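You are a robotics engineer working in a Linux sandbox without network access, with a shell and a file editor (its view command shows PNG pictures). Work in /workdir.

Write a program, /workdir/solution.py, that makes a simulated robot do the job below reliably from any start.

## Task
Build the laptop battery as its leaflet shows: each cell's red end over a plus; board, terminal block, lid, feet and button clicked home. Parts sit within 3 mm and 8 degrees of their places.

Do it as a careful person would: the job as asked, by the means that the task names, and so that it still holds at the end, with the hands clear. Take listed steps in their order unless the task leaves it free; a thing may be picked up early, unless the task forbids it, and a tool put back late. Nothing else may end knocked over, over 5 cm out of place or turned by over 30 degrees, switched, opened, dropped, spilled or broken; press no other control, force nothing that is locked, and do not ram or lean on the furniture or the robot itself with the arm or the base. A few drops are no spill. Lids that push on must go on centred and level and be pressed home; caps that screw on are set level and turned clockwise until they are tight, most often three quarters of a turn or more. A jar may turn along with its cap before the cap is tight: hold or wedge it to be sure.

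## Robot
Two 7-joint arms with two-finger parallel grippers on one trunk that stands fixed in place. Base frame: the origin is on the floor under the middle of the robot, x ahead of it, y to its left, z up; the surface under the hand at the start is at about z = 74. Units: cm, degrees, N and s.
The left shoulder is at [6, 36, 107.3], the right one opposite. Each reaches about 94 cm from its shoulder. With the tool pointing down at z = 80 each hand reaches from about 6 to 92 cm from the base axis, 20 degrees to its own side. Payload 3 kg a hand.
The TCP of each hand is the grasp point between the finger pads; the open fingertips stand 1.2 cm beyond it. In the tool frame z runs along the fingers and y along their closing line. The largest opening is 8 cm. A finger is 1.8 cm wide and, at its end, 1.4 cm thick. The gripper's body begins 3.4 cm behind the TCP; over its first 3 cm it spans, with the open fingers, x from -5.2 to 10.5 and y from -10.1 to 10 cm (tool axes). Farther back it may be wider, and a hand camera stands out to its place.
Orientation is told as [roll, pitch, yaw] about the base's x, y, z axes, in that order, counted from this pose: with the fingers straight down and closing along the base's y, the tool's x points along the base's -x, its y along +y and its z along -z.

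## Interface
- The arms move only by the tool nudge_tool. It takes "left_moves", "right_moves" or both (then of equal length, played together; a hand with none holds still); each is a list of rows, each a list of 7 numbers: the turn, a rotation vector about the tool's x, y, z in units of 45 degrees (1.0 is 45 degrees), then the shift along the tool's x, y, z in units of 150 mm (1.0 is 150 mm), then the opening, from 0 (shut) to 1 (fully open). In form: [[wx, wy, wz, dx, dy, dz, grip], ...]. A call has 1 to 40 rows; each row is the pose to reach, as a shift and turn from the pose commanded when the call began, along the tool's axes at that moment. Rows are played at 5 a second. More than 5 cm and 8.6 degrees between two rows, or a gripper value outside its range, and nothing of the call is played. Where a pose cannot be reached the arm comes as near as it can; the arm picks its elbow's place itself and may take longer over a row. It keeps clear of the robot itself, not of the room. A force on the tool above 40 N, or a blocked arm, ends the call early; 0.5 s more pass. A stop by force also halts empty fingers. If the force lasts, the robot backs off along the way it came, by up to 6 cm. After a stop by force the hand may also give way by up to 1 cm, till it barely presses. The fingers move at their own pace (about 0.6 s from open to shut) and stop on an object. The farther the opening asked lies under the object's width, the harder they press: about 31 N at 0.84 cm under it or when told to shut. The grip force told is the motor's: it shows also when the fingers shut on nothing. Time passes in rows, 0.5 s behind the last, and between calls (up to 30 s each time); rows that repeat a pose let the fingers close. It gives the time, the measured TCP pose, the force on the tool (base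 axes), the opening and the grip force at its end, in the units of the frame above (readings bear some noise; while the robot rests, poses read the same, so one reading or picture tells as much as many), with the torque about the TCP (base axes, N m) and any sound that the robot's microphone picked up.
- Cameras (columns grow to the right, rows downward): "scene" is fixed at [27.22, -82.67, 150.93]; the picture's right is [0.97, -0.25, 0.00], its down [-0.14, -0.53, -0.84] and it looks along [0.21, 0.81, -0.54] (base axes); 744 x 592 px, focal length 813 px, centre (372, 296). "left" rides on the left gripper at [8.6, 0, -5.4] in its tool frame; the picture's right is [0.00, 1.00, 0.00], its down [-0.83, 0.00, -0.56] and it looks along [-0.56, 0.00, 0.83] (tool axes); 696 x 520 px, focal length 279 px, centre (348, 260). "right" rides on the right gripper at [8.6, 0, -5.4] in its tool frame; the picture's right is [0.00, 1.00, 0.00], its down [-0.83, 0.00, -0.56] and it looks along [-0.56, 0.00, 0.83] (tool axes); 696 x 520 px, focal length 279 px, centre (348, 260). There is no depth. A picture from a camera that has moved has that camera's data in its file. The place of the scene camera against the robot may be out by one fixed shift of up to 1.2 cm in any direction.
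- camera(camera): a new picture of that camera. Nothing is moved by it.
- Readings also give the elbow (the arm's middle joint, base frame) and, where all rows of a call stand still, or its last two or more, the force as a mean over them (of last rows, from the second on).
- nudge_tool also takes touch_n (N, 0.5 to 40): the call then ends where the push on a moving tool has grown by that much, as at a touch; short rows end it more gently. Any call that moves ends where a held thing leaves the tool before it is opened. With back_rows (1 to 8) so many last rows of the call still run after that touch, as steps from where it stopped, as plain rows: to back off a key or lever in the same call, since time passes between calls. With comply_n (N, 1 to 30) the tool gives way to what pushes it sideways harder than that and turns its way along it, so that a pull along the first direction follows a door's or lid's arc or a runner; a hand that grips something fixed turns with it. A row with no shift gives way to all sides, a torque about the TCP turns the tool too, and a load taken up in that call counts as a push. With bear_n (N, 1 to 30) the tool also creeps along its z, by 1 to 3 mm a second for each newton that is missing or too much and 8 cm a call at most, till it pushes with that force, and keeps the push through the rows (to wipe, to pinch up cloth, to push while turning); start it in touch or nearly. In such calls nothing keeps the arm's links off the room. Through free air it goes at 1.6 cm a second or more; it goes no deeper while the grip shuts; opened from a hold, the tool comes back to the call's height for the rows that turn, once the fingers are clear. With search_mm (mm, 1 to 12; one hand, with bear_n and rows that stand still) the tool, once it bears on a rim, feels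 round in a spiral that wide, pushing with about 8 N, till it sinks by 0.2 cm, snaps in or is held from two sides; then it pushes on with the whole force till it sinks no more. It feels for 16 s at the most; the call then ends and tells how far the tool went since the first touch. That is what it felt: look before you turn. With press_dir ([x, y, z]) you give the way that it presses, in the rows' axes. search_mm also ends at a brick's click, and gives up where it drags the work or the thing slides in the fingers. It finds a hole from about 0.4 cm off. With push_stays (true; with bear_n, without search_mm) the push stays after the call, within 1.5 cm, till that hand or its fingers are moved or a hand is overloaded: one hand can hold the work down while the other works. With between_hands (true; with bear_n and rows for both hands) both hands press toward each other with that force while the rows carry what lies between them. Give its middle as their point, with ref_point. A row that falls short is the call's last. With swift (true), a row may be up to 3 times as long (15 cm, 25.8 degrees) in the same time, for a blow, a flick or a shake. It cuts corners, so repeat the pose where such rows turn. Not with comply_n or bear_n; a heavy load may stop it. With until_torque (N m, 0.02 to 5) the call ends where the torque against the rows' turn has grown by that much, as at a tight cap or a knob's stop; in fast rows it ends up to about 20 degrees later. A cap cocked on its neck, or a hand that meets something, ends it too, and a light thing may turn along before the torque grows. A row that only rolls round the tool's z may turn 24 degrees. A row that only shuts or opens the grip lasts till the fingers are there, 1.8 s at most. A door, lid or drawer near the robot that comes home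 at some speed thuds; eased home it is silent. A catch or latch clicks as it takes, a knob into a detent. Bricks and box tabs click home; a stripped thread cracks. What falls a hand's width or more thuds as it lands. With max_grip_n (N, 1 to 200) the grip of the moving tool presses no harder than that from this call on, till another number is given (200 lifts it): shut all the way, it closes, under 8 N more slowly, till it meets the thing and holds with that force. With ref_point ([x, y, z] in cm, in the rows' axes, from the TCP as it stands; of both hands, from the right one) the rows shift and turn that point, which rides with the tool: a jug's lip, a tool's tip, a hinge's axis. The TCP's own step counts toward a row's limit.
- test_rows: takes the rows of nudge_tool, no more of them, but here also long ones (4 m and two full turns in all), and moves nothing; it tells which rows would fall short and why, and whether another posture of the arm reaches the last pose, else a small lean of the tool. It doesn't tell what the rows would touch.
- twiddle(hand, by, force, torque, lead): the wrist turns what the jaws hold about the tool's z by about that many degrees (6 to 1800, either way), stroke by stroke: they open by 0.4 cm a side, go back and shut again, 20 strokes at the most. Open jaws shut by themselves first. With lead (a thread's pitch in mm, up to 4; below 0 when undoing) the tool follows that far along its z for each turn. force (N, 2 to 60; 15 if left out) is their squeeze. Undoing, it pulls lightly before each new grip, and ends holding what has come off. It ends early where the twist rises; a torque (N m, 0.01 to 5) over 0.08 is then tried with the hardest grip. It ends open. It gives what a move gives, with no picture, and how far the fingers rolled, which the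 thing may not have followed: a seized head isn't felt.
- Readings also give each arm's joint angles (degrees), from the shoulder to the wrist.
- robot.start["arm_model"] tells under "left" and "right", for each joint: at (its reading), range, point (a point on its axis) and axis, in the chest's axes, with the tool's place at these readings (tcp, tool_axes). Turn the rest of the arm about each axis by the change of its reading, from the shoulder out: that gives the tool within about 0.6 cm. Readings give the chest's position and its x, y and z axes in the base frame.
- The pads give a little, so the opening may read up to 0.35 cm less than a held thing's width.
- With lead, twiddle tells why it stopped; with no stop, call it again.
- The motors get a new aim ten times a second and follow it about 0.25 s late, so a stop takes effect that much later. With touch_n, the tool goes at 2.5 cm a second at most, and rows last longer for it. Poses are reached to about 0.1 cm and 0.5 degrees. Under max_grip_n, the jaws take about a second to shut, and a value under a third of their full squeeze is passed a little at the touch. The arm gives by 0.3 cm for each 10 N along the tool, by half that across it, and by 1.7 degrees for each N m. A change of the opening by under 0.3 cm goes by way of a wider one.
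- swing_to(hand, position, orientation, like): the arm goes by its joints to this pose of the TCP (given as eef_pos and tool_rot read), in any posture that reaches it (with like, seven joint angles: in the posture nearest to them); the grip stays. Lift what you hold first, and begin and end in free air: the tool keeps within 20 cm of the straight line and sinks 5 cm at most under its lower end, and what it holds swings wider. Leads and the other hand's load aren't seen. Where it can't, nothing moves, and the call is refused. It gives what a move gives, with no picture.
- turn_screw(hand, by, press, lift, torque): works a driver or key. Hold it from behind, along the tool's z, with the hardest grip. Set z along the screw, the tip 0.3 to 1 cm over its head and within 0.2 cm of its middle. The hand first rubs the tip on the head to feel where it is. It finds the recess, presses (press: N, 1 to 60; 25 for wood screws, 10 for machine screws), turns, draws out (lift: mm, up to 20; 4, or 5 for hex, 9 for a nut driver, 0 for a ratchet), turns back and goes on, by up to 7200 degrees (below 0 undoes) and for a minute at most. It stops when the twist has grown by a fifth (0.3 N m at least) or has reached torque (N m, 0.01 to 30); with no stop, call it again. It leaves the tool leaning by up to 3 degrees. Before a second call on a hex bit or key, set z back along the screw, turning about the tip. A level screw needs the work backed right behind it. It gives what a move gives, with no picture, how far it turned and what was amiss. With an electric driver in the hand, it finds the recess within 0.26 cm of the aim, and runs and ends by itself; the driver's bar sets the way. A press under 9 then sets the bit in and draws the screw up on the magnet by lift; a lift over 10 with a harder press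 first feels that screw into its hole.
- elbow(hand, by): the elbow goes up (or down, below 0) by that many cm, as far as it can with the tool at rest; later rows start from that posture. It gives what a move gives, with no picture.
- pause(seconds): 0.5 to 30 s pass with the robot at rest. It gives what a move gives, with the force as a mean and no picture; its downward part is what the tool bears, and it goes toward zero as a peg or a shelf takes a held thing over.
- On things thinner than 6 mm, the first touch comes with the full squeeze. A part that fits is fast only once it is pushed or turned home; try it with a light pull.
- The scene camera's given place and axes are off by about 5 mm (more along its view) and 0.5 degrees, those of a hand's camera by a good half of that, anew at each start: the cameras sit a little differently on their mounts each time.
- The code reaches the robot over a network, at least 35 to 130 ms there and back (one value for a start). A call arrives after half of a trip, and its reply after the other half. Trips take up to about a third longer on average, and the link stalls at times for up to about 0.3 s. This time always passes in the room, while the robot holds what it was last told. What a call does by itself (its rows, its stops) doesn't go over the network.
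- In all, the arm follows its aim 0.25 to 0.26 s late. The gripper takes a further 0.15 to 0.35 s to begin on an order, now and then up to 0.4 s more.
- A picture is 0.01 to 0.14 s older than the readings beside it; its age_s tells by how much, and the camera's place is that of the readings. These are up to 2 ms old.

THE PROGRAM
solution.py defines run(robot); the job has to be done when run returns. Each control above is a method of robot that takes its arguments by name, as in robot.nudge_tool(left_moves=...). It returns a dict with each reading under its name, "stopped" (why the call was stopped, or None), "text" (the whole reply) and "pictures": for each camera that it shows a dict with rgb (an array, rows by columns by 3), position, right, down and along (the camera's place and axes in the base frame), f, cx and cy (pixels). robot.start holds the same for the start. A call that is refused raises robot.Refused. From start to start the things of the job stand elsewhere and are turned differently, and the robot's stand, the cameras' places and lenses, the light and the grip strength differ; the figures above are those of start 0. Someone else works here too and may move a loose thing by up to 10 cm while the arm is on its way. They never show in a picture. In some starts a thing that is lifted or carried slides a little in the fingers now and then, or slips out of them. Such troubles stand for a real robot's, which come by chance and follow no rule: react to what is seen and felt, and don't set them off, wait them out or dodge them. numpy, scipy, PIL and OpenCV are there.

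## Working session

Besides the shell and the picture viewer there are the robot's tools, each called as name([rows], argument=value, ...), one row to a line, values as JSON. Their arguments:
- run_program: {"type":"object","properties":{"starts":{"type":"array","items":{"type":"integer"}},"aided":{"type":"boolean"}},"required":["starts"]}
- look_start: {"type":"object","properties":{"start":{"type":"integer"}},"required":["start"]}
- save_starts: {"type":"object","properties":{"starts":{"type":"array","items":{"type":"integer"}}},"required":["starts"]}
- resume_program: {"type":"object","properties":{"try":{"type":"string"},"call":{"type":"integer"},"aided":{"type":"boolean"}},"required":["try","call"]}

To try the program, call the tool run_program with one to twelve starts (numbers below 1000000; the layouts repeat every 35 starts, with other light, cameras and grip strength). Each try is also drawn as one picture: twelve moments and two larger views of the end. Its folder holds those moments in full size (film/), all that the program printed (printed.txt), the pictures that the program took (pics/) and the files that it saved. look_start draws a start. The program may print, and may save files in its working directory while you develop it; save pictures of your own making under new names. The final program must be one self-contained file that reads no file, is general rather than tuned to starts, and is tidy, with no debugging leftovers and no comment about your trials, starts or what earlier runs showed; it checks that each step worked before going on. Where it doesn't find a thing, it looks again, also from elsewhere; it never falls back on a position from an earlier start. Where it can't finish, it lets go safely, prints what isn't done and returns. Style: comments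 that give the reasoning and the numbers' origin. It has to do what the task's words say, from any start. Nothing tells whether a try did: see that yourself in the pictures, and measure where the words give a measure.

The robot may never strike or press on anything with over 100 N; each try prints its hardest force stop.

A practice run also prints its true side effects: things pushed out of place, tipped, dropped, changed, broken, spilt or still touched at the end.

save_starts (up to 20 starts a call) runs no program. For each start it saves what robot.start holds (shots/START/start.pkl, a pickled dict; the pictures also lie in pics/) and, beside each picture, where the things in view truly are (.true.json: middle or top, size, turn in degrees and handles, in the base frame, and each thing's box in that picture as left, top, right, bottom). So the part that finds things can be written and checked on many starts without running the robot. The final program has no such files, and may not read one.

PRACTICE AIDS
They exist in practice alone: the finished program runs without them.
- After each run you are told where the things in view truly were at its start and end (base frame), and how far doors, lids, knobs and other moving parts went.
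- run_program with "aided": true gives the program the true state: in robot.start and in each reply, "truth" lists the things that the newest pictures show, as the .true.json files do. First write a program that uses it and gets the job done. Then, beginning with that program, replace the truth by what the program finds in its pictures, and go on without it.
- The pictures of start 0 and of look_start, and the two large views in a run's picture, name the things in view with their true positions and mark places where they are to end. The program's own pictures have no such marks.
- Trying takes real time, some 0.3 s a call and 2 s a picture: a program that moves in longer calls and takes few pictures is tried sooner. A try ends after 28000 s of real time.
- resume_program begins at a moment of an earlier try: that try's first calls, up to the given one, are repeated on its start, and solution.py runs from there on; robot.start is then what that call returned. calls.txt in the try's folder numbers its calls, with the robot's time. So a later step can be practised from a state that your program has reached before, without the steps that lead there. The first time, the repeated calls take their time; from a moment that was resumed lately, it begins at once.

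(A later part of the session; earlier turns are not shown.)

```bash
cd /workdir && wc -l dev/src/*.py solution.py && cat dev/src/80_planner.py
```

```text
   132 dev/src/10_geometry.py
   185 dev/src/20_kinds.py
   229 dev/src/30_arm.py
   137 dev/src/40_views.py
    89 dev/src/50_tray.py
   147 dev/src/60_fitting.py
   164 dev/src/65_search.py
   278 dev/src/70_bench.py
   409 dev/src/80_planner.py
   193 dev/src/85_hand.py
   331 dev/src/90_job.py
  2282 solution.py
  4576 total
# ---------------------------------------------------------------------------
# Planning grips, ways and viewpoints
# ---------------------------------------------------------------------------


def both_ways(*amounts):
    """0, and each amount with either sign."""
    return (0, *(sign * amount for amount in amounts for sign in (1, -1)))


HEADROOM = 1.1         # things are carried low, so that one that slips out does not fall far
PITCHES = (*both_ways(7, 13, 19, 25), -31, 33, 42, 51)  # beyond these the hand meets the table
SHARES = both_ways(0.13, 0.25, 0.36, 0.45)  # of a thing's length, off its middle
GAPES = ((1.4, 0.0), (0.8, 0.4), (0.4, 1.5))  # opening beyond the thing's width, and its cost
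ELBOW_ROOM = 13.8      # the elbow stands out 12.6 from its middle, whose place is foreseen within 0.7
WRIST_ROOM = 7.5       # the wrist stands out 6 from its middle
SWIVELS = (-20, -45, -65, -80, 0, 25)  # of the upper arm; first those that take the elbow off the wall
INLAND = 17.0          # this far from the table's near edge, the stand lies between a cell and the edge
# Whether to stay low, the room to keep, and the length of a row. At speed the arm cuts corners.
CARRYING = ((True, 1.8, 1.4), (True, 0.3, 1.4), (False, 0.3, 1.4))
EMPTY_HANDED = ((False, 1.8, 4.0), (False, 0.3, 1.5))
# Stops of a detour: share of the way to the table's middle, share of the lean kept, and rise.
LOW_DETOURS = ((), [(0.3, 1, 0)], [(0.6, 1, 0)], [(1, 1, 0)], [(1, 0, 0)], [(0.3, 1, 0), (1, 0, 0)])
HIGH_DETOURS = ((), [(0.3, 1, 0)], [(0, 1, 6)], [(0.6, 0.5, 0)], [(1, 0, 0)],
                [(0.3, 1, 0), (1, 0, 0)], [(0, 1, 9), (1, 0, 0)])


@dataclass(eq=False)
class Grip:
    """One way to get hold of a part; the farther from a plain grip from above, the higher its cost."""
    tool: np.ndarray       # the tool's pose in the part's frame
    closing: tuple = None  # the part's direction that ends up along the closing line, if it is pinched
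    middle: tuple = None   # a point of the part that ends up midway between the pads
    width: float = 0.0     # of the part between the pads
    opening: float = 0.0   # of the fingers on the way down
    spare: float = 0.0     # by how much it may be shallower
    cost: float = 0.0
    exact: bool = False    # whether it is good enough to build the part in

    def pinched(self, pose):
        """The part's pose in the tool's frame once the jaws have centred it and turned it into line."""
        in_line = turn(*swing(pose[:3, :3] @ self.closing, (0, 1, 0))) @ pose
        return shift(y=-carry(in_line, self.middle)[1]) @ in_line

    @cached_property
    def holding(self):
        """The tool's pose in the part's frame after that."""
        return inv(self.pinched(inv(self.tool)))


@dataclass
class Plan:
    """One move of one part."""
    part: Part
    grip: Grip
    cost: float
    goal: np.ndarray       # the part's pose when it is let go
    seat: Seat = None      # without one, it is only set down to be gripped anew


@dataclass
class Route:
    joints: np.ndarray     # the posture to start in
    way: list              # the poses to pass
    step: float            # the length of a row


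def lowest(solids):
    return min(middle[2, 3] - abs(middle[2, :3]) @ half for middle, half in solids)


def load_of(tool, held):
    return [(tool @ held.pose, held.kind.half)] if held else []


def underside(tool, load):
    return lowest([*finger_boxes(tool, FULL_OPENING), *body_boxes(tool), *load])


def uprightness(kind, pose):
    """1 if it stands as it is built in, 0 if it lies on a side, -1 if it is upside down."""
    return max((pose @ twin)[2, 2] for twin in kind.twins)


@cache
def biting(pitch, depth):
    """The tool whose pads reach this deep below the origin, with the part below it centred there."""
    pads = carry(tool_pose((0, 0, 0), 0, pitch), PAD)
    rise = -pads[:, 2].min() - depth
    return tool_pose((-pads[pads[:, 2] + rise < 0, 0].mean(), 0, rise), 0, pitch)


def pinches(kind, posture):
    """Ways to pinch, from above, a thing of this kind that rests in this posture."""
    disc = kind.axis is not None and abs(posture[2, kind.axis]) > 0.5
    upright = uprightness(kind, posture) > 0.5
    for yaw in range(0, 360, 15 if disc else 90):
        frame = turn(z=yaw)
        length, width, height = (2 * kind.extent(posture, axis) for axis in frame[:3, :3].T)
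        closing = np.argmax(abs(frame[:3, 1] @ posture[:3, :3]))
        if width > FULL_OPENING - 1:
            continue
        proper = closing in kind.pinch and upright
        # Pads that end above the middle of a round thing would squeeze it out.
        least = height / 2 + 0.15 if kind.axis not in (None, closing) and not disc else min(0.28, height / 2)
        shares, skews, rolls = SHARES, (0,), (0,)
        if disc:
            shares = (0,)
        elif closing == kind.axis:
            shares, skews = both_ways(0.18, 0.36), both_ways(5, 10, 15, 19)
        elif kind is CELL:  # it turns into line most easily, and the pads can meet it anywhere around
            skews, rolls = both_ways(12, 25, 32, 38, 44, 50), both_ways(8, 15, 20)
        elif length > 1.9 * width < 4:
            # Closing fingers turn a slim thing into line, so they need not start in line with it.
            skews = both_ways(12, 25, 38)
        for pitch, share, skew, roll in itertools.product(PITCHES, shares, skews, rolls):
            depth = max(kind.bite + 0.005 * abs(pitch) + (0 if proper else 0.2), least)
            depth = min(depth, height - max(0.04, 0.075 * height))  # the tips stay just off the table
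            tool = (frame @ turn(x=roll) @ shift(share * length, 0, height / 2) @ turn(z=skew)
                    @ biting(pitch, round(depth, 2)))
            cost = (abs(pitch) / 12 + 6 * abs(share) + abs(skew) * (1 + abs(share)) / 6 + abs(roll) / 6
                    + (kind.pinch.index(closing) if proper and not disc else 0))
            exact = (proper and not skew and not roll and abs(pitch) <= 25
                     and abs(share) <= (0.25 if length > 4 else 0))
            # A fallen board cannot be stood up on the table, so it goes straight to its slot.
            exact |= kind is BOARD and not upright and closing in kind.pinch
            angle = np.radians(abs(skew))
            opening = (width + 2 * FINGER_HALF * np.sin(angle)) / np.cos(angle)
            across = (inv(posture) @ frame @ turn(x=roll))[:3, 1]
            spare = max(depth - least, 0)
            yield Grip(inv(posture) @ tool, across, (0, 0, 0), width, opening, spare, cost, exact)


def socket_grips():
    """Near the leaflet the wide hand has no room across the lid, but it can hold the button's socket."""
    for yaw in (90, -90):
        tool = tool_pose(np.add(SOCKET_AT, (TIP - 0.05) * UP), yaw)  # the fingertips rest on the lid
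        yield Grip(tool, tool[:3, 1], SOCKET_AT, SOCKET_LENGTH, SOCKET_LENGTH, 0.0, 5.0, True)


@cache
def grip_table(kind, face):
    grips = [*pinches(kind, inv(QUARTER_TURNS[face])), *(socket_grips() if kind is LID else ())]
    return sorted(grips, key=lambda grip: grip.cost)


@cache
def rightings(kind, face):
    """Grips that stand the thing more upright, with the postures in which it is let go and settles."""
    posture, found = inv(QUARTER_TURNS[face]), []
    for grip, side in itertools.product(grip_table(kind, face), (-1, 1)):
        settled = posture @ turn(*grip.closing * side * 90)
        if uprightness(kind, settled) < uprightness(kind, posture) + 0.5:
            continue
        # Over the table the hand can barely tip by 90 degrees. The thing falls the rest of the way,
        # safely so from a quarter of the lean at which it would topple back.
        lack = np.degrees(np.arctan2(kind.extent(posture), kind.extent(settled))) / 4
        for angle in (90, 90 - lack):
            held = posture @ turn(*grip.closing * side * angle)
            tool = shift(z=kind.extent(held)) @ held @ grip.holding
            if lowest(body_boxes(tool)) > 0.11 and lowest(finger_boxes(tool, grip.width)) > 0.03:
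                found.append((grip, held, settled))
                break
    return found


def needs_righting(part):
    return uprightness(part.kind, levelled(part.pose)) < 0.5 and part.kind is not BOARD


class Planner:
    """Finds grips and ways that have room on the bench as it is known now. It moves nothing."""

    def __init__(self, arm, bench):
        self.arm, self.bench = arm, bench
        self.shunned = []          # poses of the tool that have led to trouble
        # A place from where any turn of the hand is free: before the tray, at an easy reach.
        self.hub = carry(bench.frame, (0, -6, 17))
        outward = (self.hub - arm.shoulder) * [1, 1, 0]
        self.hub += unit(outward) * (np.clip(norm(outward), 46, 60) - norm(outward))

    def body(self, tool):
        return body_boxes(tool) + [self.arm.wrist_box(tool)]

    def clearance(self, tool, opening, load=()):
        """How far the hand and its load are from the wall and the leaflet."""
        return gaps([*self.body(tool), *finger_boxes(tool, opening), *load], self.bench.tall).min()

    def airy(self, tool, opening, load=(), margin=0.3):
        """Whether the pose is in reach and clear of them; the margin covers how well they are mapped."""
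        return self.arm.reaches(tool) and self.clearance(tool, opening, load) > margin

    def body_fits(self, tool, opening, things):
        """Whether the hand's body has room here, at least 3 cm or 12 degrees from any shunned pose."""
        if any(norm(difference(tool, other) / (3, 3, 3, 12, 12, 12)) < 1 for other in self.shunned):
            return False
        return self.airy(tool, opening) and gaps(self.body(tool), [self.bench.table, *things]).min() > 0.1

    def fingers_fit(self, tool, opening, things):
        """Whether the fingers have room here, also if they stand 0.15 cm farther out."""
        fingers = finger_boxes(tool, opening)
        return (lowest(fingers) > self.bench.frame[2, 3] - 0.03
                and gaps(fingers + finger_boxes(tool, opening + 0.3), things).min() > 0.02)

    def hover(self, tool, load=(), extra=0.0):
        """The pose right above this one from which the hand and its load can travel."""
        return shift(z=max(0.0, self.bench.top() + HEADROOM + extra - underside(tool, load))) @ tool

    def effort(self, start, goal):
        """A small cost for turning the wrist, and more near its stops, where the elbow swings out."""
        turning = self.arm.coordinates(start)[6] - self.arm.coordinates(goal)[6]
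        return abs(turning) / 360 + ramp(abs(self.arm.twist(goal)), 115, 150)

    def with_room(self, part, grip, things):
        """The grip as deep and as wide open as there is room for, or None."""
        # A part that is propped up a little can also be gripped as if it lay level.
        level = levelled(part.pose)
        for frame in (part.pose, level)[:1 + (3 < norm(difference(level, part.pose)[3:]) < 25)]:
            tool = frame @ grip.tool
            if not (self.body_fits(tool, grip.opening + 0.4, [part.solid, *things])
                    and self.airy(shift(z=4) @ tool, grip.opening)):
                continue
            lifts = np.linspace(0, grip.spare, 2 + int(grip.spare / 0.2))
            for lift, (extra, cost) in itertools.product(lifts, GAPES):
                lifted, opening = shift(z=lift) @ tool, min(grip.opening + extra, FULL_OPENING)
                if self.fingers_fit(lifted, opening, things + self.bench.tall):
                    return replace(grip, tool=inv(part.pose) @ lifted, opening=opening,
                                   cost=grip.cost + cost + 8 * lift)
        return None

    def drop_at(self, seat, tool):
        """How far above its seat the part stays when the fingers come down on the rim."""
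        rim = {TRAY: TRAY_RIM, LID: LID_TOP}[seat.host] - (1.0 if seat.kind is LID else 0.0)
        tips = lowest(finger_boxes(tool, 2 * seat.kind.extent(self.bench.seat_pose(seat), tool[:3, 1])))
        return max(0.0, self.bench.hosts[seat.host][2, 3] + rim + 0.06 - tips)

    def seat_fits(self, seat, tool, width, things):
        """Whether the hand, holding the part like this, gets it far enough into its seat."""
        drop = self.drop_at(seat, tool)
        tool = shift(z=drop) @ tool
        neighbours = [other.solid for other in self.bench.built.values() if other.kind is not LID]
        return (drop < seat.fall and self.body_fits(tool, width + 0.5, things)
                and gaps(finger_boxes(tool, width), [self.bench.table, *neighbours]).min() > -0.15)

    def to_seat(self, part, seat, things):
        """The best plan that takes the part straight to its seat, or None."""
        best = None
        goals = [self.bench.seat_pose(seat) @ twin for twin in part.kind.twins]
        for grip in grip_table(part.kind, face_up(part.pose)):
            if best and grip.cost >= best.cost:
                break
            from_above = [goal for goal in goals if grip.exact and (goal @ grip.tool)[2, 2] < -0.7]
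            grip = from_above and self.with_room(part, grip, things)
            for goal in from_above if grip else ():
                start, tool = part.pose @ grip.tool, goal @ grip.tool
                cost = grip.cost + self.effort(self.arm.aim, start) + self.effort(start, tool)
                if not (best and cost >= best.cost) and self.seat_fits(seat, tool, grip.width, things):
                    best = Plan(part, grip, cost, goal, seat)
        return best

    def free_spots(self, part, things):
        """Places on the bare table, roomy and in easy reach, the best first."""
        bench = self.bench
        spans = (bench.left + 20, bench.right), (bench.near + 7, 20)  # where the hand is free to turn
        spots = plane_grid(bench.frame, *spans, 1.5).reshape(-1, 3)
        room = gaps([(shift(*spot + 0.3 * UP), np.zeros(3)) for spot in spots],
                    [bench.under_leaflet, *things]).min(1) - min(max(part.kind.half), 3.5)
        reach = norm((spots - self.arm.shoulder)[:, :2], axis=1)
        # Room counts up to the 4 cm that an open finger needs; the arm is freest 54 cm from its shoulder.
        worth = np.minimum(room, 4) - norm(spots - part.place, axis=1) / 30 - ramp(abs(reach - 54), 12, 26) * 4
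        worth += np.minimum(bench.from_edge(spots), INLAND) / 4
        chosen = []
        for index in np.argsort(-worth):
            if room[index] > 0 and len(chosen) < 10 and all(norm(spots[index] - spot) > 4 for spot in chosen):
                chosen.append(spots[index])
        return chosen

    def rest_fits(self, part, tool, width, things):
        """Whether the hand can let the part go here; if a fingertip touches first, the part falls a little."""
        return (gaps([part.solid], things).min() > 0.5 and self.body_fits(tool, width + 1, things)
                and self.fingers_fit(shift(z=0.3) @ tool, width + 0.4, things))

    def promising(self, part, seat, things):
        """Whether the job can go on once the part rests like this."""
        if part.kind is not seat.kind:
            return True
        if needs_righting(part):
            ways = rightings(part.kind, face_up(part.pose))
            return any(self.with_room(part, grip, things) for grip, *_ in ways)
        return self.to_seat(part, seat, things) is not None

    def to_table(self, part, seat, things):
        """A plan that sets the part down where it can be gripped better, more upright if need be."""
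        kind, face = part.kind, face_up(part.pose)
        posture, spots, hopeless = inv(QUARTER_TURNS[face]), self.free_spots(part, things), set()
        yaws = yaw_of(part.pose @ inv(posture)) + np.array(sorted(range(-150, 181, 30), key=abs))
        as_it_lies = [(grip, posture, posture) for grip in grip_table(kind, face)]
        for ways in (rightings(kind, face) if needs_righting(part) else [], as_it_lies):
            ways = ((self.with_room(part, grip, things), postures) for grip, *postures in ways)
            for grip, postures in itertools.islice((way for way in ways if way[0]), 30):
                options = [[shift(*spot + kind.extent(one) * UP) @ turn(z=yaw) @ one for one in postures]
                           for spot, yaw in itertools.product(spots, yaws)]
                options.sort(key=lambda option: self.arm.strained(option[0] @ grip.holding))
                for goal, settled in options:
                    if (settled.tobytes() not in hopeless
                            and self.rest_fits(Part(kind, goal), goal @ grip.holding, grip.width, things)):
                        if self.promising(Part(kind, settled), seat, things):
                            return Plan(part, grip, grip.cost, goal)
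                        hopeless.add(settled.tobytes())
        return None

    def drawn_out(self, part, _seat, things):
        """A plan that draws the part over the table, under the shut fingertips, to where it can be gripped."""
        kind, face = part.kind, face_up(part.pose)
        if kind.axis is not None and abs(part.pose[2, kind.axis]) < 0.7:
            return None  # it would roll away
        top = shift(*part.place + kind.extent(levelled(part.pose)) * UP)
        tools = [top @ turn(z=yaw) @ biting(pitch, 0.01)
                 for pitch in (0, 25, -25, 42) for yaw in sorted(range(-180, 180, 30), key=abs)]
        for distance, yaw in itertools.product((6, 10, 3, 14, 1.5), range(0, 360, 15)):
            way = [shift(*carry(turn(z=yaw), (along, 0, 0))) for along in np.linspace(0, distance, 8)]
            moved = Part(kind, way[-1] @ part.pose)
            room = gaps([(step @ part.pose, kind.half) for step in way], things + self.bench.tall).min(1)
            if (room.min() < min(room[0], 0) - 0.15 or not self.bench.on_table(corners(moved.solid)).all()
                    or not any(self.with_room(moved, grip, things) for grip in grip_table(kind, face)[:200])):
                continue
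            for tool in tools:
                if all(self.body_fits(step @ tool, 0, things)
                       and self.fingers_fit(shift(z=0.1) @ step @ tool, 0, things)
                       for step in (shift(z=4), *way)):
                    return Plan(part, Grip(inv(part.pose) @ tool), distance, moved.pose)
        return None

    def ways(self, start, goal, held):
        """(poses to pass, step) for ways on which the hand and its load are free, the safest first.

        A part is carried slowly, and if it can be, low and far from the table's near edge:
        a cell that slips out can roll for 20 cm and more.
        """
        def detour(tool, low, share, lean, rise):
            c = self.arm.coordinates(tool)
            along, _, height = carry(inv(bench.frame), c[:3])
            middle = carry(bench.frame, (np.clip(along, -12, 12), -4, height)) if low else self.hub
            tool = self.arm.untwisted(c[:3] + share * (middle - c[:3]) + rise * UP, lean * c[3:6], c[6])
            return self.hover(tool, load_of(tool, held))

        def inland(tool):
            return bench.from_edge(place_of(tool)) > min(INLAND, *(
                bench.from_edge(place_of(end)) + norm(place_of(tool - end)) / 2 - 1 for end in ends))

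        def passable(tool, margin):
            # The ends may be tight, so the margin grows with the distance from them.
            away = min(norm(difference(end, tool) * [1, 1, 1, 0.1, 0.1, 0.1]) for end in ends)
            load = load_of(tool, held)
            return away < 0.5 or (self.airy(tool, self.arm.opening, load, margin * min(away / 10, 1))
                                  and underside(tool, load) > top + HEADROOM / 3)

        bench, top, ends = self.bench, self.bench.top(), (start, goal)
        for low, margin, step in CARRYING if held else EMPTY_HANDED:
            detours = LOW_DETOURS if low else HIGH_DETOURS
            for out, back in sorted(itertools.product(range(len(detours)), repeat=2), key=sum):
                way = [start, *(detour(start, low, *stop) for stop in detours[out]),
                       *(detour(goal, low, *stop) for stop in detours[back][::-1]), goal]
                if all((not low or inland(tool)) and passable(tool, margin) for tool in self.arm.path(way)):
                    yield way, step

    def wall_room(self, joints):
        """How much farther from the wall the elbow and the wrist are than they have to be."""
        _, hinges, _ = self.arm.chain(joints)
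        elbow, wrist = carry(inv(self.bench.frame), hinges[3:5])[:, 0] - self.bench.left
        return min(elbow - ELBOW_ROOM, wrist - WRIST_ROOM)

    def followable(self, joints, way):
        """Whether the arm follows this way with its joints in range and its links off the wall."""
        def room(joints):
            low, high = self.arm.ranges.T
            # The shoulder flips over past a swivel of 100 degrees, a wrist that is bent back past a roll of 80.
            unflipped = min(100 - abs(joints[2]), max(80 - abs(joints[4]), joints[5] + 4))
            angle = min(*(joints - low), *(high - joints), unflipped)
            return min(self.wall_room(joints), (angle - 4) / 20)

        least = min(room(joints) - 0.3, 0.0)
        for tool in self.arm.path(way):
            joints = self.arm.towards(joints, tool)
            if room(joints) < least:
                return False
        return True

    def route(self, start, postures, goal, landing, held):
        """A route, from one of these postures, to a goal from which the hand can go on to land."""
        for way, step in itertools.islice(self.ways(start, goal, held), 6):
            for joints in postures:
                if self.followable(joints, [*way, landing]):
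                    return Route(joints, way[1:], step)
        return None

    def viewpoints(self, place, offset, yaws):
        """Free poses from which the camera sees this place, as nearly from this offset as can be."""
        inward = unit((self.hub - place - offset) * [1, 1, 0])
        for aside, yaw, pitch in itertools.product(range(0, 30, 3), yaws, (12, 0, 25)):
            tool = tool_pose((0, 0, 0), yaw, pitch)
            tool = shift(*place + offset + aside * inward - carry(tool, CAMERA_AT)) @ tool
            ahead = carry(inv(tool), place) - CAMERA_AT
            # The camera is tipped towards the fingers, so it sees best on that side.
            in_view = -0.05 < -ahead[0] / ahead[2] < 1.0 and abs(ahead[1]) < 0.8 * ahead[2]
            if in_view and self.airy(tool, FULL_OPENING, margin=2.0):
                yield tool
```

```bash
cd /workdir && cat dev/src/90_job.py
```

```text
# ---------------------------------------------------------------------------
# Building
# ---------------------------------------------------------------------------

PRESS = 26.0           # N; more than the catches need
HARD_PRESS = 32.0      # N; with the arm's lag this comes close to the robot's own stop at 40 N
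HOME = 0.25            # the task allows a part 0.3 cm
# Aims beside a seat, as far apart as the chamfer of the board's slot takes in.
PROBES = ((0, 0), (0, 0), (0.1, 0), (-0.1, 0), (0, 0.1), (0, -0.1), (0.2, 0), (-0.2, 0))
STEPS_PER_SEAT = 20    # finding, drawing out and standing up a fallen part can take eight


class Builder(Scout):
    """Moves the parts into their seats and checks each move."""

    def __init__(self, robot):
        super().__init__(robot)
        self.held_width = 0.0      # the opening at which the fingers hold the part
        self.origin = None         # where the part in the hand was picked up
        self.target = None         # the pose of the tool that the step is heading for
        self.mishap = None         # where something went wrong that has not been looked into yet
        self.pressed = set()       # seats pressed in vain since the last pick
        self.catches = 0           # the count of catches that held before this part
        self.searches = 0          # in a row, for a part that is needed now

    @property
    def clicked(self):
        return self.arm.catches > self.catches

    @property
    def holding(self):
        """The pads give by up to 0.3 cm; a part thinner than that must still keep them apart."""
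        give = min(0.3, 0.75 * self.held_width)
        return self.held is not None and abs(self.arm.width - self.held_width) < give

    def check_hold(self):
        if self.held and not self.holding:
            raise Setback(f"the {self.held.kind.name} is not in the fingers")

    def head_for(self, tool):
        """Travel to right above this pose."""
        self.target = tool
        if not self.travel(self.planner.hover(tool, load_of(tool, self.held)), tool):
            raise Setback("there is no free way")
        self.check_hold()

    def approach(self, goal):
        """Come down to a pose just above the work. A touch below that pose is only the arm's overshoot."""
        stopped = self.arm.move(goal, step=0.5, rest=1, touch_n=2 * TOUCH)
        self.check_hold()
        if stopped and self.arm.pose[2, 3] > goal[2, 3]:
            raise Setback("something is in the way")

    def lower(self, goal, beyond, force=TOUCH):
        """Go down to beyond the goal, or till the push is this hard; return the height left."""
        self.arm.move(shift(z=-beyond) @ goal, step=0.15 if force > TOUCH else 0.1, touch_n=force)
        self.check_hold()
        return self.arm.pose[2, 3] - goal[2, 3]

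    def release(self, spare):
        """Open by only this much, so that the fingers do not push the neighbours, and rise."""
        self.arm.set_opening(self.arm.width + spare)
        self.held = self.target = None
        self.rise()

    def pick(self, part, grip):
        """Grip the part, check by the opening that it is held, and lift it."""
        arm = self.arm
        tool = part.pose @ grip.tool
        along_pads = unit(UP - tool[:3, 1] * tool[2, 1])
        above = shift(*along_pads * (0.6 + part.kind.bite)) @ tool
        self.approach(above)
        arm.settle(above, 0.08)
        thin = part.kind.extent(part.pose) < 0.3  # then the fingertips feel for what it lies on
        if self.lower(tool, 0.2 if thin else 0.0, TOUCH / 2 if thin else TOUCH) > 0.3:
            raise Setback(f"the fingers met something beside the {part.kind.name}")
        # Fingertips that rub on the table can jam as they close.
        if arm.reply["stopped"] and not thin:
            arm.move(shift(z=0.08) @ arm.aim)
        if arm.set_opening(0.0):
            arm.move(shift(z=0.1) @ arm.aim, rest=5)
        self.bench.loose.remove(part)
        self.held, self.held_width = Part(part.kind, grip.pinched(inv(arm.pose) @ part.pose)), grip.width
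        self.check_hold()
        self.held_width, self.origin = arm.width, part.pose
        self.pressed.clear()
        self.rise()
        self.catches = arm.catches

    def measure_held(self, view):
        """See how the part lies in the fingers now. Only a clearly better fit shows a big slide."""
        held = self.held
        pose = view.tool @ held.pose
        pivot = 5.0 if held.kind is BOARD else 1.5  # the pads have only the board's thin ends
        seen = fit(held.kind, pose, [view], held_slack(held, 0.08, pivot))
        slid = fit(held.kind, pose, [view], held_slack(held, 0.36, 10.0), reaches=(24, 12, 8, 5))
        dbg('HELD', held.kind.name, place_of(inv(view.tool) @ seen.pose), difference(inv(held.pose), inv(seen.pose) @ view.tool), seen.support, 'wide', difference(inv(held.pose), inv(slid.pose) @ view.tool), slid.support)
        if slid.support > seen.support + 0.16:
            seen = slid
        if seen.support > LIKELY:
            held.pose = inv(view.tool) @ seen.pose

    def measure_lid(self, view):
        """Pressing the lid on can shift the battery by the jig's play of 0.1 cm each way."""
        pose = self.bench.built[LID_SEAT].pose
        slack = lying_slack(LID, pose, 0.06, 0.01, 0, 0.2)
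        seen = fit(LID, pose, [view], slack, load_of(view.tool, self.held), reaches=(8, 5))
        dbg('HOST', difference(pose, seen.pose), seen.support)
        trusted = seen.support > LIKELY and norm(seen.place - place_of(pose)) < 0.18
        self.bench.hosts[LID] = seen.pose if trusted else pose

    def insert(self, seat, twin, aside):
        """Bring the held part down into its seat, aiming this far aside; return whether it went in."""
        arm, view = self.arm, self.look()
        self.measure_held(view)
        if seat.host is LID:
            self.measure_lid(view)
        tool = self.bench.seat_pose(seat) @ shift(*aside) @ twin @ inv(self.held.pose)
        drop = self.planner.drop_at(seat, tool)
        tool = shift(z=drop) @ tool
        if self.planner.clearance(tool, arm.width) < 0:
            raise Setback(f"the {seat.kind.name} has turned too far in the fingers")
        above = shift(z=seat.entry + 0.25) @ tool
        self.approach(above)
        arm.settle(above)
        left = self.lower(tool, 0.15)
        dbg('LOWERED', seat.kind.name, left, arm.catches)
        if left > HOME and not self.clicked:
            # On a rim, bear down and feel for the way in; feeling would tip the board over in the fingers.
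            feeling = {} if seat.kind is BOARD else {"search_mm": 3}
            arm.play([arm.aim] * 8, bear_n=9, press_dir=arm.downward, **feeling)
            self.check_hold()
            left = arm.pose[2, 3] - tool[2, 3]
            dbg('SEARCHED', left, arm.catches)
        if left > HOME + 0.1 and not self.clicked:
            return False
        if seat.click and not self.clicked:
            self.lower(arm.aim, 1.8, PRESS)
            dbg('PRESSED', place_of(arm.pose) - place_of(tool), arm.catches)
            # Without a click it may have sunk into a gap beside its socket, the thin board most easily.
            astray = norm((place_of(arm.pose) - place_of(tool))[:2]) > 0.2 or (seat.kind is BOARD and not drop)
            return self.clicked or not astray
        return True

    def press(self, seat, force):
        """Push on the part's top with the shut fingertips; return how far too high it stands."""
        pose = self.bench.seat_pose(seat)
        top = carry(pose, (0, 0, seat.kind.half[2] + TIP))
        tools = [tool_pose(top, yaw_of(pose) + yaw) for yaw in (0, 180, 90, -90)]
        tools[:2] = sorted(tools[:2], key=lambda tool: self.planner.effort(self.arm.aim, tool))
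        tool = next((tool for tool in tools if self.planner.airy(tool, 0)), None)
        if tool is None:
            raise Setback(f"the hand has no room over the {seat.kind.name}")
        self.arm.opening = 0.0
        self.head_for(tool)
        left = self.lower(tool, 0.4 + force / 25, force)  # the arm gives 0.3 cm for each 10 N
        dbg('FINGERTIP', seat.kind.name, left, self.arm.catches)
        self.target = None
        self.rise()
        return left

    def press_home(self, seat, pose):
        """Press the part down; it is built in once it has clicked and stands at its right height."""
        left = self.press(seat, PRESS if seat.click and not self.clicked else TOUCH)
        if seat.click and not self.clicked:
            left = self.press(seat, HARD_PRESS)
        if abs(left) > HOME or (seat.click and not self.clicked):
            self.pressed.add(seat)
            raise Setback(f"the {seat.kind.name} is not home")
        pose = shift(z=left) @ pose
        self.bench.built[seat], self.catches = Part(seat.kind, pose), self.arm.catches
        if seat.kind is LID:
            self.bench.hosts[LID] = pose

    def build_in(self, seat, goal):
        """Put the held part into its seat, let go, see that it is there and press it home."""
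        twin = inv(self.bench.seat_pose(seat)) @ goal
        # The lid can rest on the tray, where it is easier to grip well than where it came from.
        for aside in PROBES if seat.kind is BOARD else PROBES[:3]:
            if self.insert(seat, twin, aside) or seat.kind is LID:
                break
            self.rise()
        else:
            raise Setback(f"the {seat.kind.name} does not go in")
        self.release(0.45)
        part = Part(seat.kind, self.bench.seat_pose(seat) @ twin)
        if not self.bench.still_there(part, [self.look()], lean=1.0, up=0.1):
            raise Setback(f"the {seat.kind.name} is not seen in its place")
        self.press_home(seat, part.pose)

    def set_down(self, goal):
        """Lower the held part till it touches, let go and see how it has come to rest."""
        self.lower(goal @ inv(self.held.pose), 0.3, TOUCH / 2)
        part = Part(self.held.kind, levelled(self.arm.pose @ self.held.pose))
        self.release(0.8)
        self.rise(2.0)
        self.bench.loose += self.examine(part)

    def draw_out(self, plan):
        """Bear lightly on the part with the shut fingertips and slide it over the table."""
        arm = self.arm
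        if abs(self.lower(plan.part.pose @ plan.grip.tool, 0.5)) > 0.4:
            raise Setback(f"the fingertips did not come down on the {plan.part.kind.name}")
        self.bench.loose.remove(plan.part)
        arm.move(plan.goal @ inv(plan.part.pose) @ arm.aim, step=0.5, bear_n=TOUCH, press_dir=arm.downward)
        self.target = None
        self.rise(2.0)
        self.search(place_of(arm.pose))  # it may have come only part of the way

    def plan(self, seat):
        """The easiest move towards filling this seat; what lies on the jig has to go first."""
        bench, planner = self.bench, self.planner
        in_the_way = list(filter(bench.on_jig, bench.loose))
        mine = [part for part in bench.loose if part.kind is seat.kind]
        ways = (planner.to_seat, planner.to_table, planner.drawn_out)
        for parts, way in itertools.product((in_the_way, mine), ways):
            plans = [way(part, seat, bench.things(but=[part])) for part in parts
                     if part in mine or way != planner.to_seat]
            if any(plans):
                return min(filter(None, plans), key=lambda plan: plan.cost)
        if planner.shunned:
            planner.shunned.clear()
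            return self.plan(seat)
        bench.loose.remove(mine[0])  # a new look may show it otherwise
        self.mishap = mine[0].place
        raise Setback(f"there is no way to grip a {seat.kind.name}")

    def step(self, seat):
        """One move of a part: into this seat, or to where that becomes possible."""
        arm, bench = self.arm, self.bench
        mine = [part for part in bench.loose if part.kind is seat.kind]
        self.searches = 0 if mine else self.searches + 1
        if not mine:
            return self.search(place_of(arm.pose))
        for part in mine:
            found = bench.seat_under(part)
            if found and found[0] not in self.pressed:
                bench.loose.remove(part)
                self.catches = min(self.catches, sum(built.click for built in bench.built))
                return self.press_home(*found)
        plan = self.plan(seat)
        dbg('PLAN', plan.part.kind.name, bool(plan.seat), plan.cost, arm.coordinates(plan.part.pose @ plan.grip.tool), plan.grip.width)
        arm.opening = plan.grip.opening
        self.head_for(plan.part.pose @ plan.grip.tool)
        seen = bench.still_there(plan.part, [self.look()])
        if seen is None:
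            bench.loose.remove(plan.part)
            raise Setback(f"the {plan.part.kind.name} is no longer where it was")
        plan.part.pose = seen.pose
        if plan.grip.closing is None:
            return self.draw_out(plan)
        self.pick(plan.part, plan.grip)
        self.head_for(plan.goal @ inv(self.held.pose))
        return self.build_in(seat, plan.goal) if plan.seat else self.set_down(plan.goal)

    def inspect(self):
        """Look along the battery; return whether all that was built in and can be seen still is."""
        bench, count = self.bench, len(self.bench.built)
        clicking = [seat for seat in bench.built if seat.click]
        if self.arm.catches < len(clicking):  # one of them has popped out again
            for seat in filter(bench.uncovered, clicking):
                self.press(seat, PRESS)
        self.rise(2.0)
        bench.forget_moved([self.look_at(carry(bench.frame, (x, 0, 2)), 17 * UP) for x in (-9, 0, 9)])
        return len(bench.built) == count

    def let_go(self):
        """Put back what is in the hand; if that fails too, lower it till it touches and open there."""
        origin, self.origin = self.origin, None
        if self.holding and origin is not None:
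            self.head_for(origin @ inv(self.held.pose))
            self.set_down(origin)
        elif self.held and self.arm.width > 0.15:
            self.arm.move(shift(z=-8) @ self.arm.aim, step=0.4, touch_n=TOUCH)
            self.release(1.0)
        self.held = None
        self.rise(3.0)

    def recover(self):
        """Empty the hand and look around. The pose that failed is shunned, unless the part just slipped."""
        if self.target is not None and (self.holding or not self.held):
            self.planner.shunned.append(self.target)
        self.target = None
        self.let_go()
        self.search(self.mishap)
        self.mishap = None

    def build(self):
        """Fill the seats in the leaflet's order, with a last look before the lid goes on and at the end."""
        bench, steps = self.bench, []
        while True:
            seat = next((seat for seat in SEATS if seat not in bench.built), None)
            steps.append(seat)
            if steps.count(seat) > STEPS_PER_SEAT or self.searches > 2:
                return
            try:
                if self.mishap is not None:
                    self.recover()
                elif seat and (bench.covered or seat.kind is not LID):
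                    self.step(seat)
                elif self.inspect():
                    bench.covered = True
                    if seat is None:
                        return
            except (Setback, self.robot.Refused) as trouble:
                print(f"Looking again, as {trouble}.")
                if self.mishap is None:
                    self.mishap = place_of(self.arm.pose)

    def withdraw(self):
        """Empty the hand and take it well clear of the battery."""
        self.origin = None
        self.let_go()
        self.arm.opening = FULL_OPENING
        if not self.travel(self.arm.first_pose):
            self.travel(tool_pose(self.planner.hub + 8 * UP))


def run(robot):
    """Build the battery, and tell what is left undone."""
    builder = Builder(robot)
    try:
        builder.explore()
        dbg('STOCK', ' '.join('%s %.2f' % (p.kind.name[-5:], p.score) for p in builder.bench.loose))
        builder.build()
        builder.withdraw()
    except (Setback, robot.Refused) as trouble:
        print(f"Stopping, as {trouble}.")
    built = builder.bench.built if builder.bench else {}
    undone = [seat.kind.name for seat in SEATS if seat not in built]
    print(f"Not built in: {', '.join(undone)}." if undone else "The battery is built.")
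```

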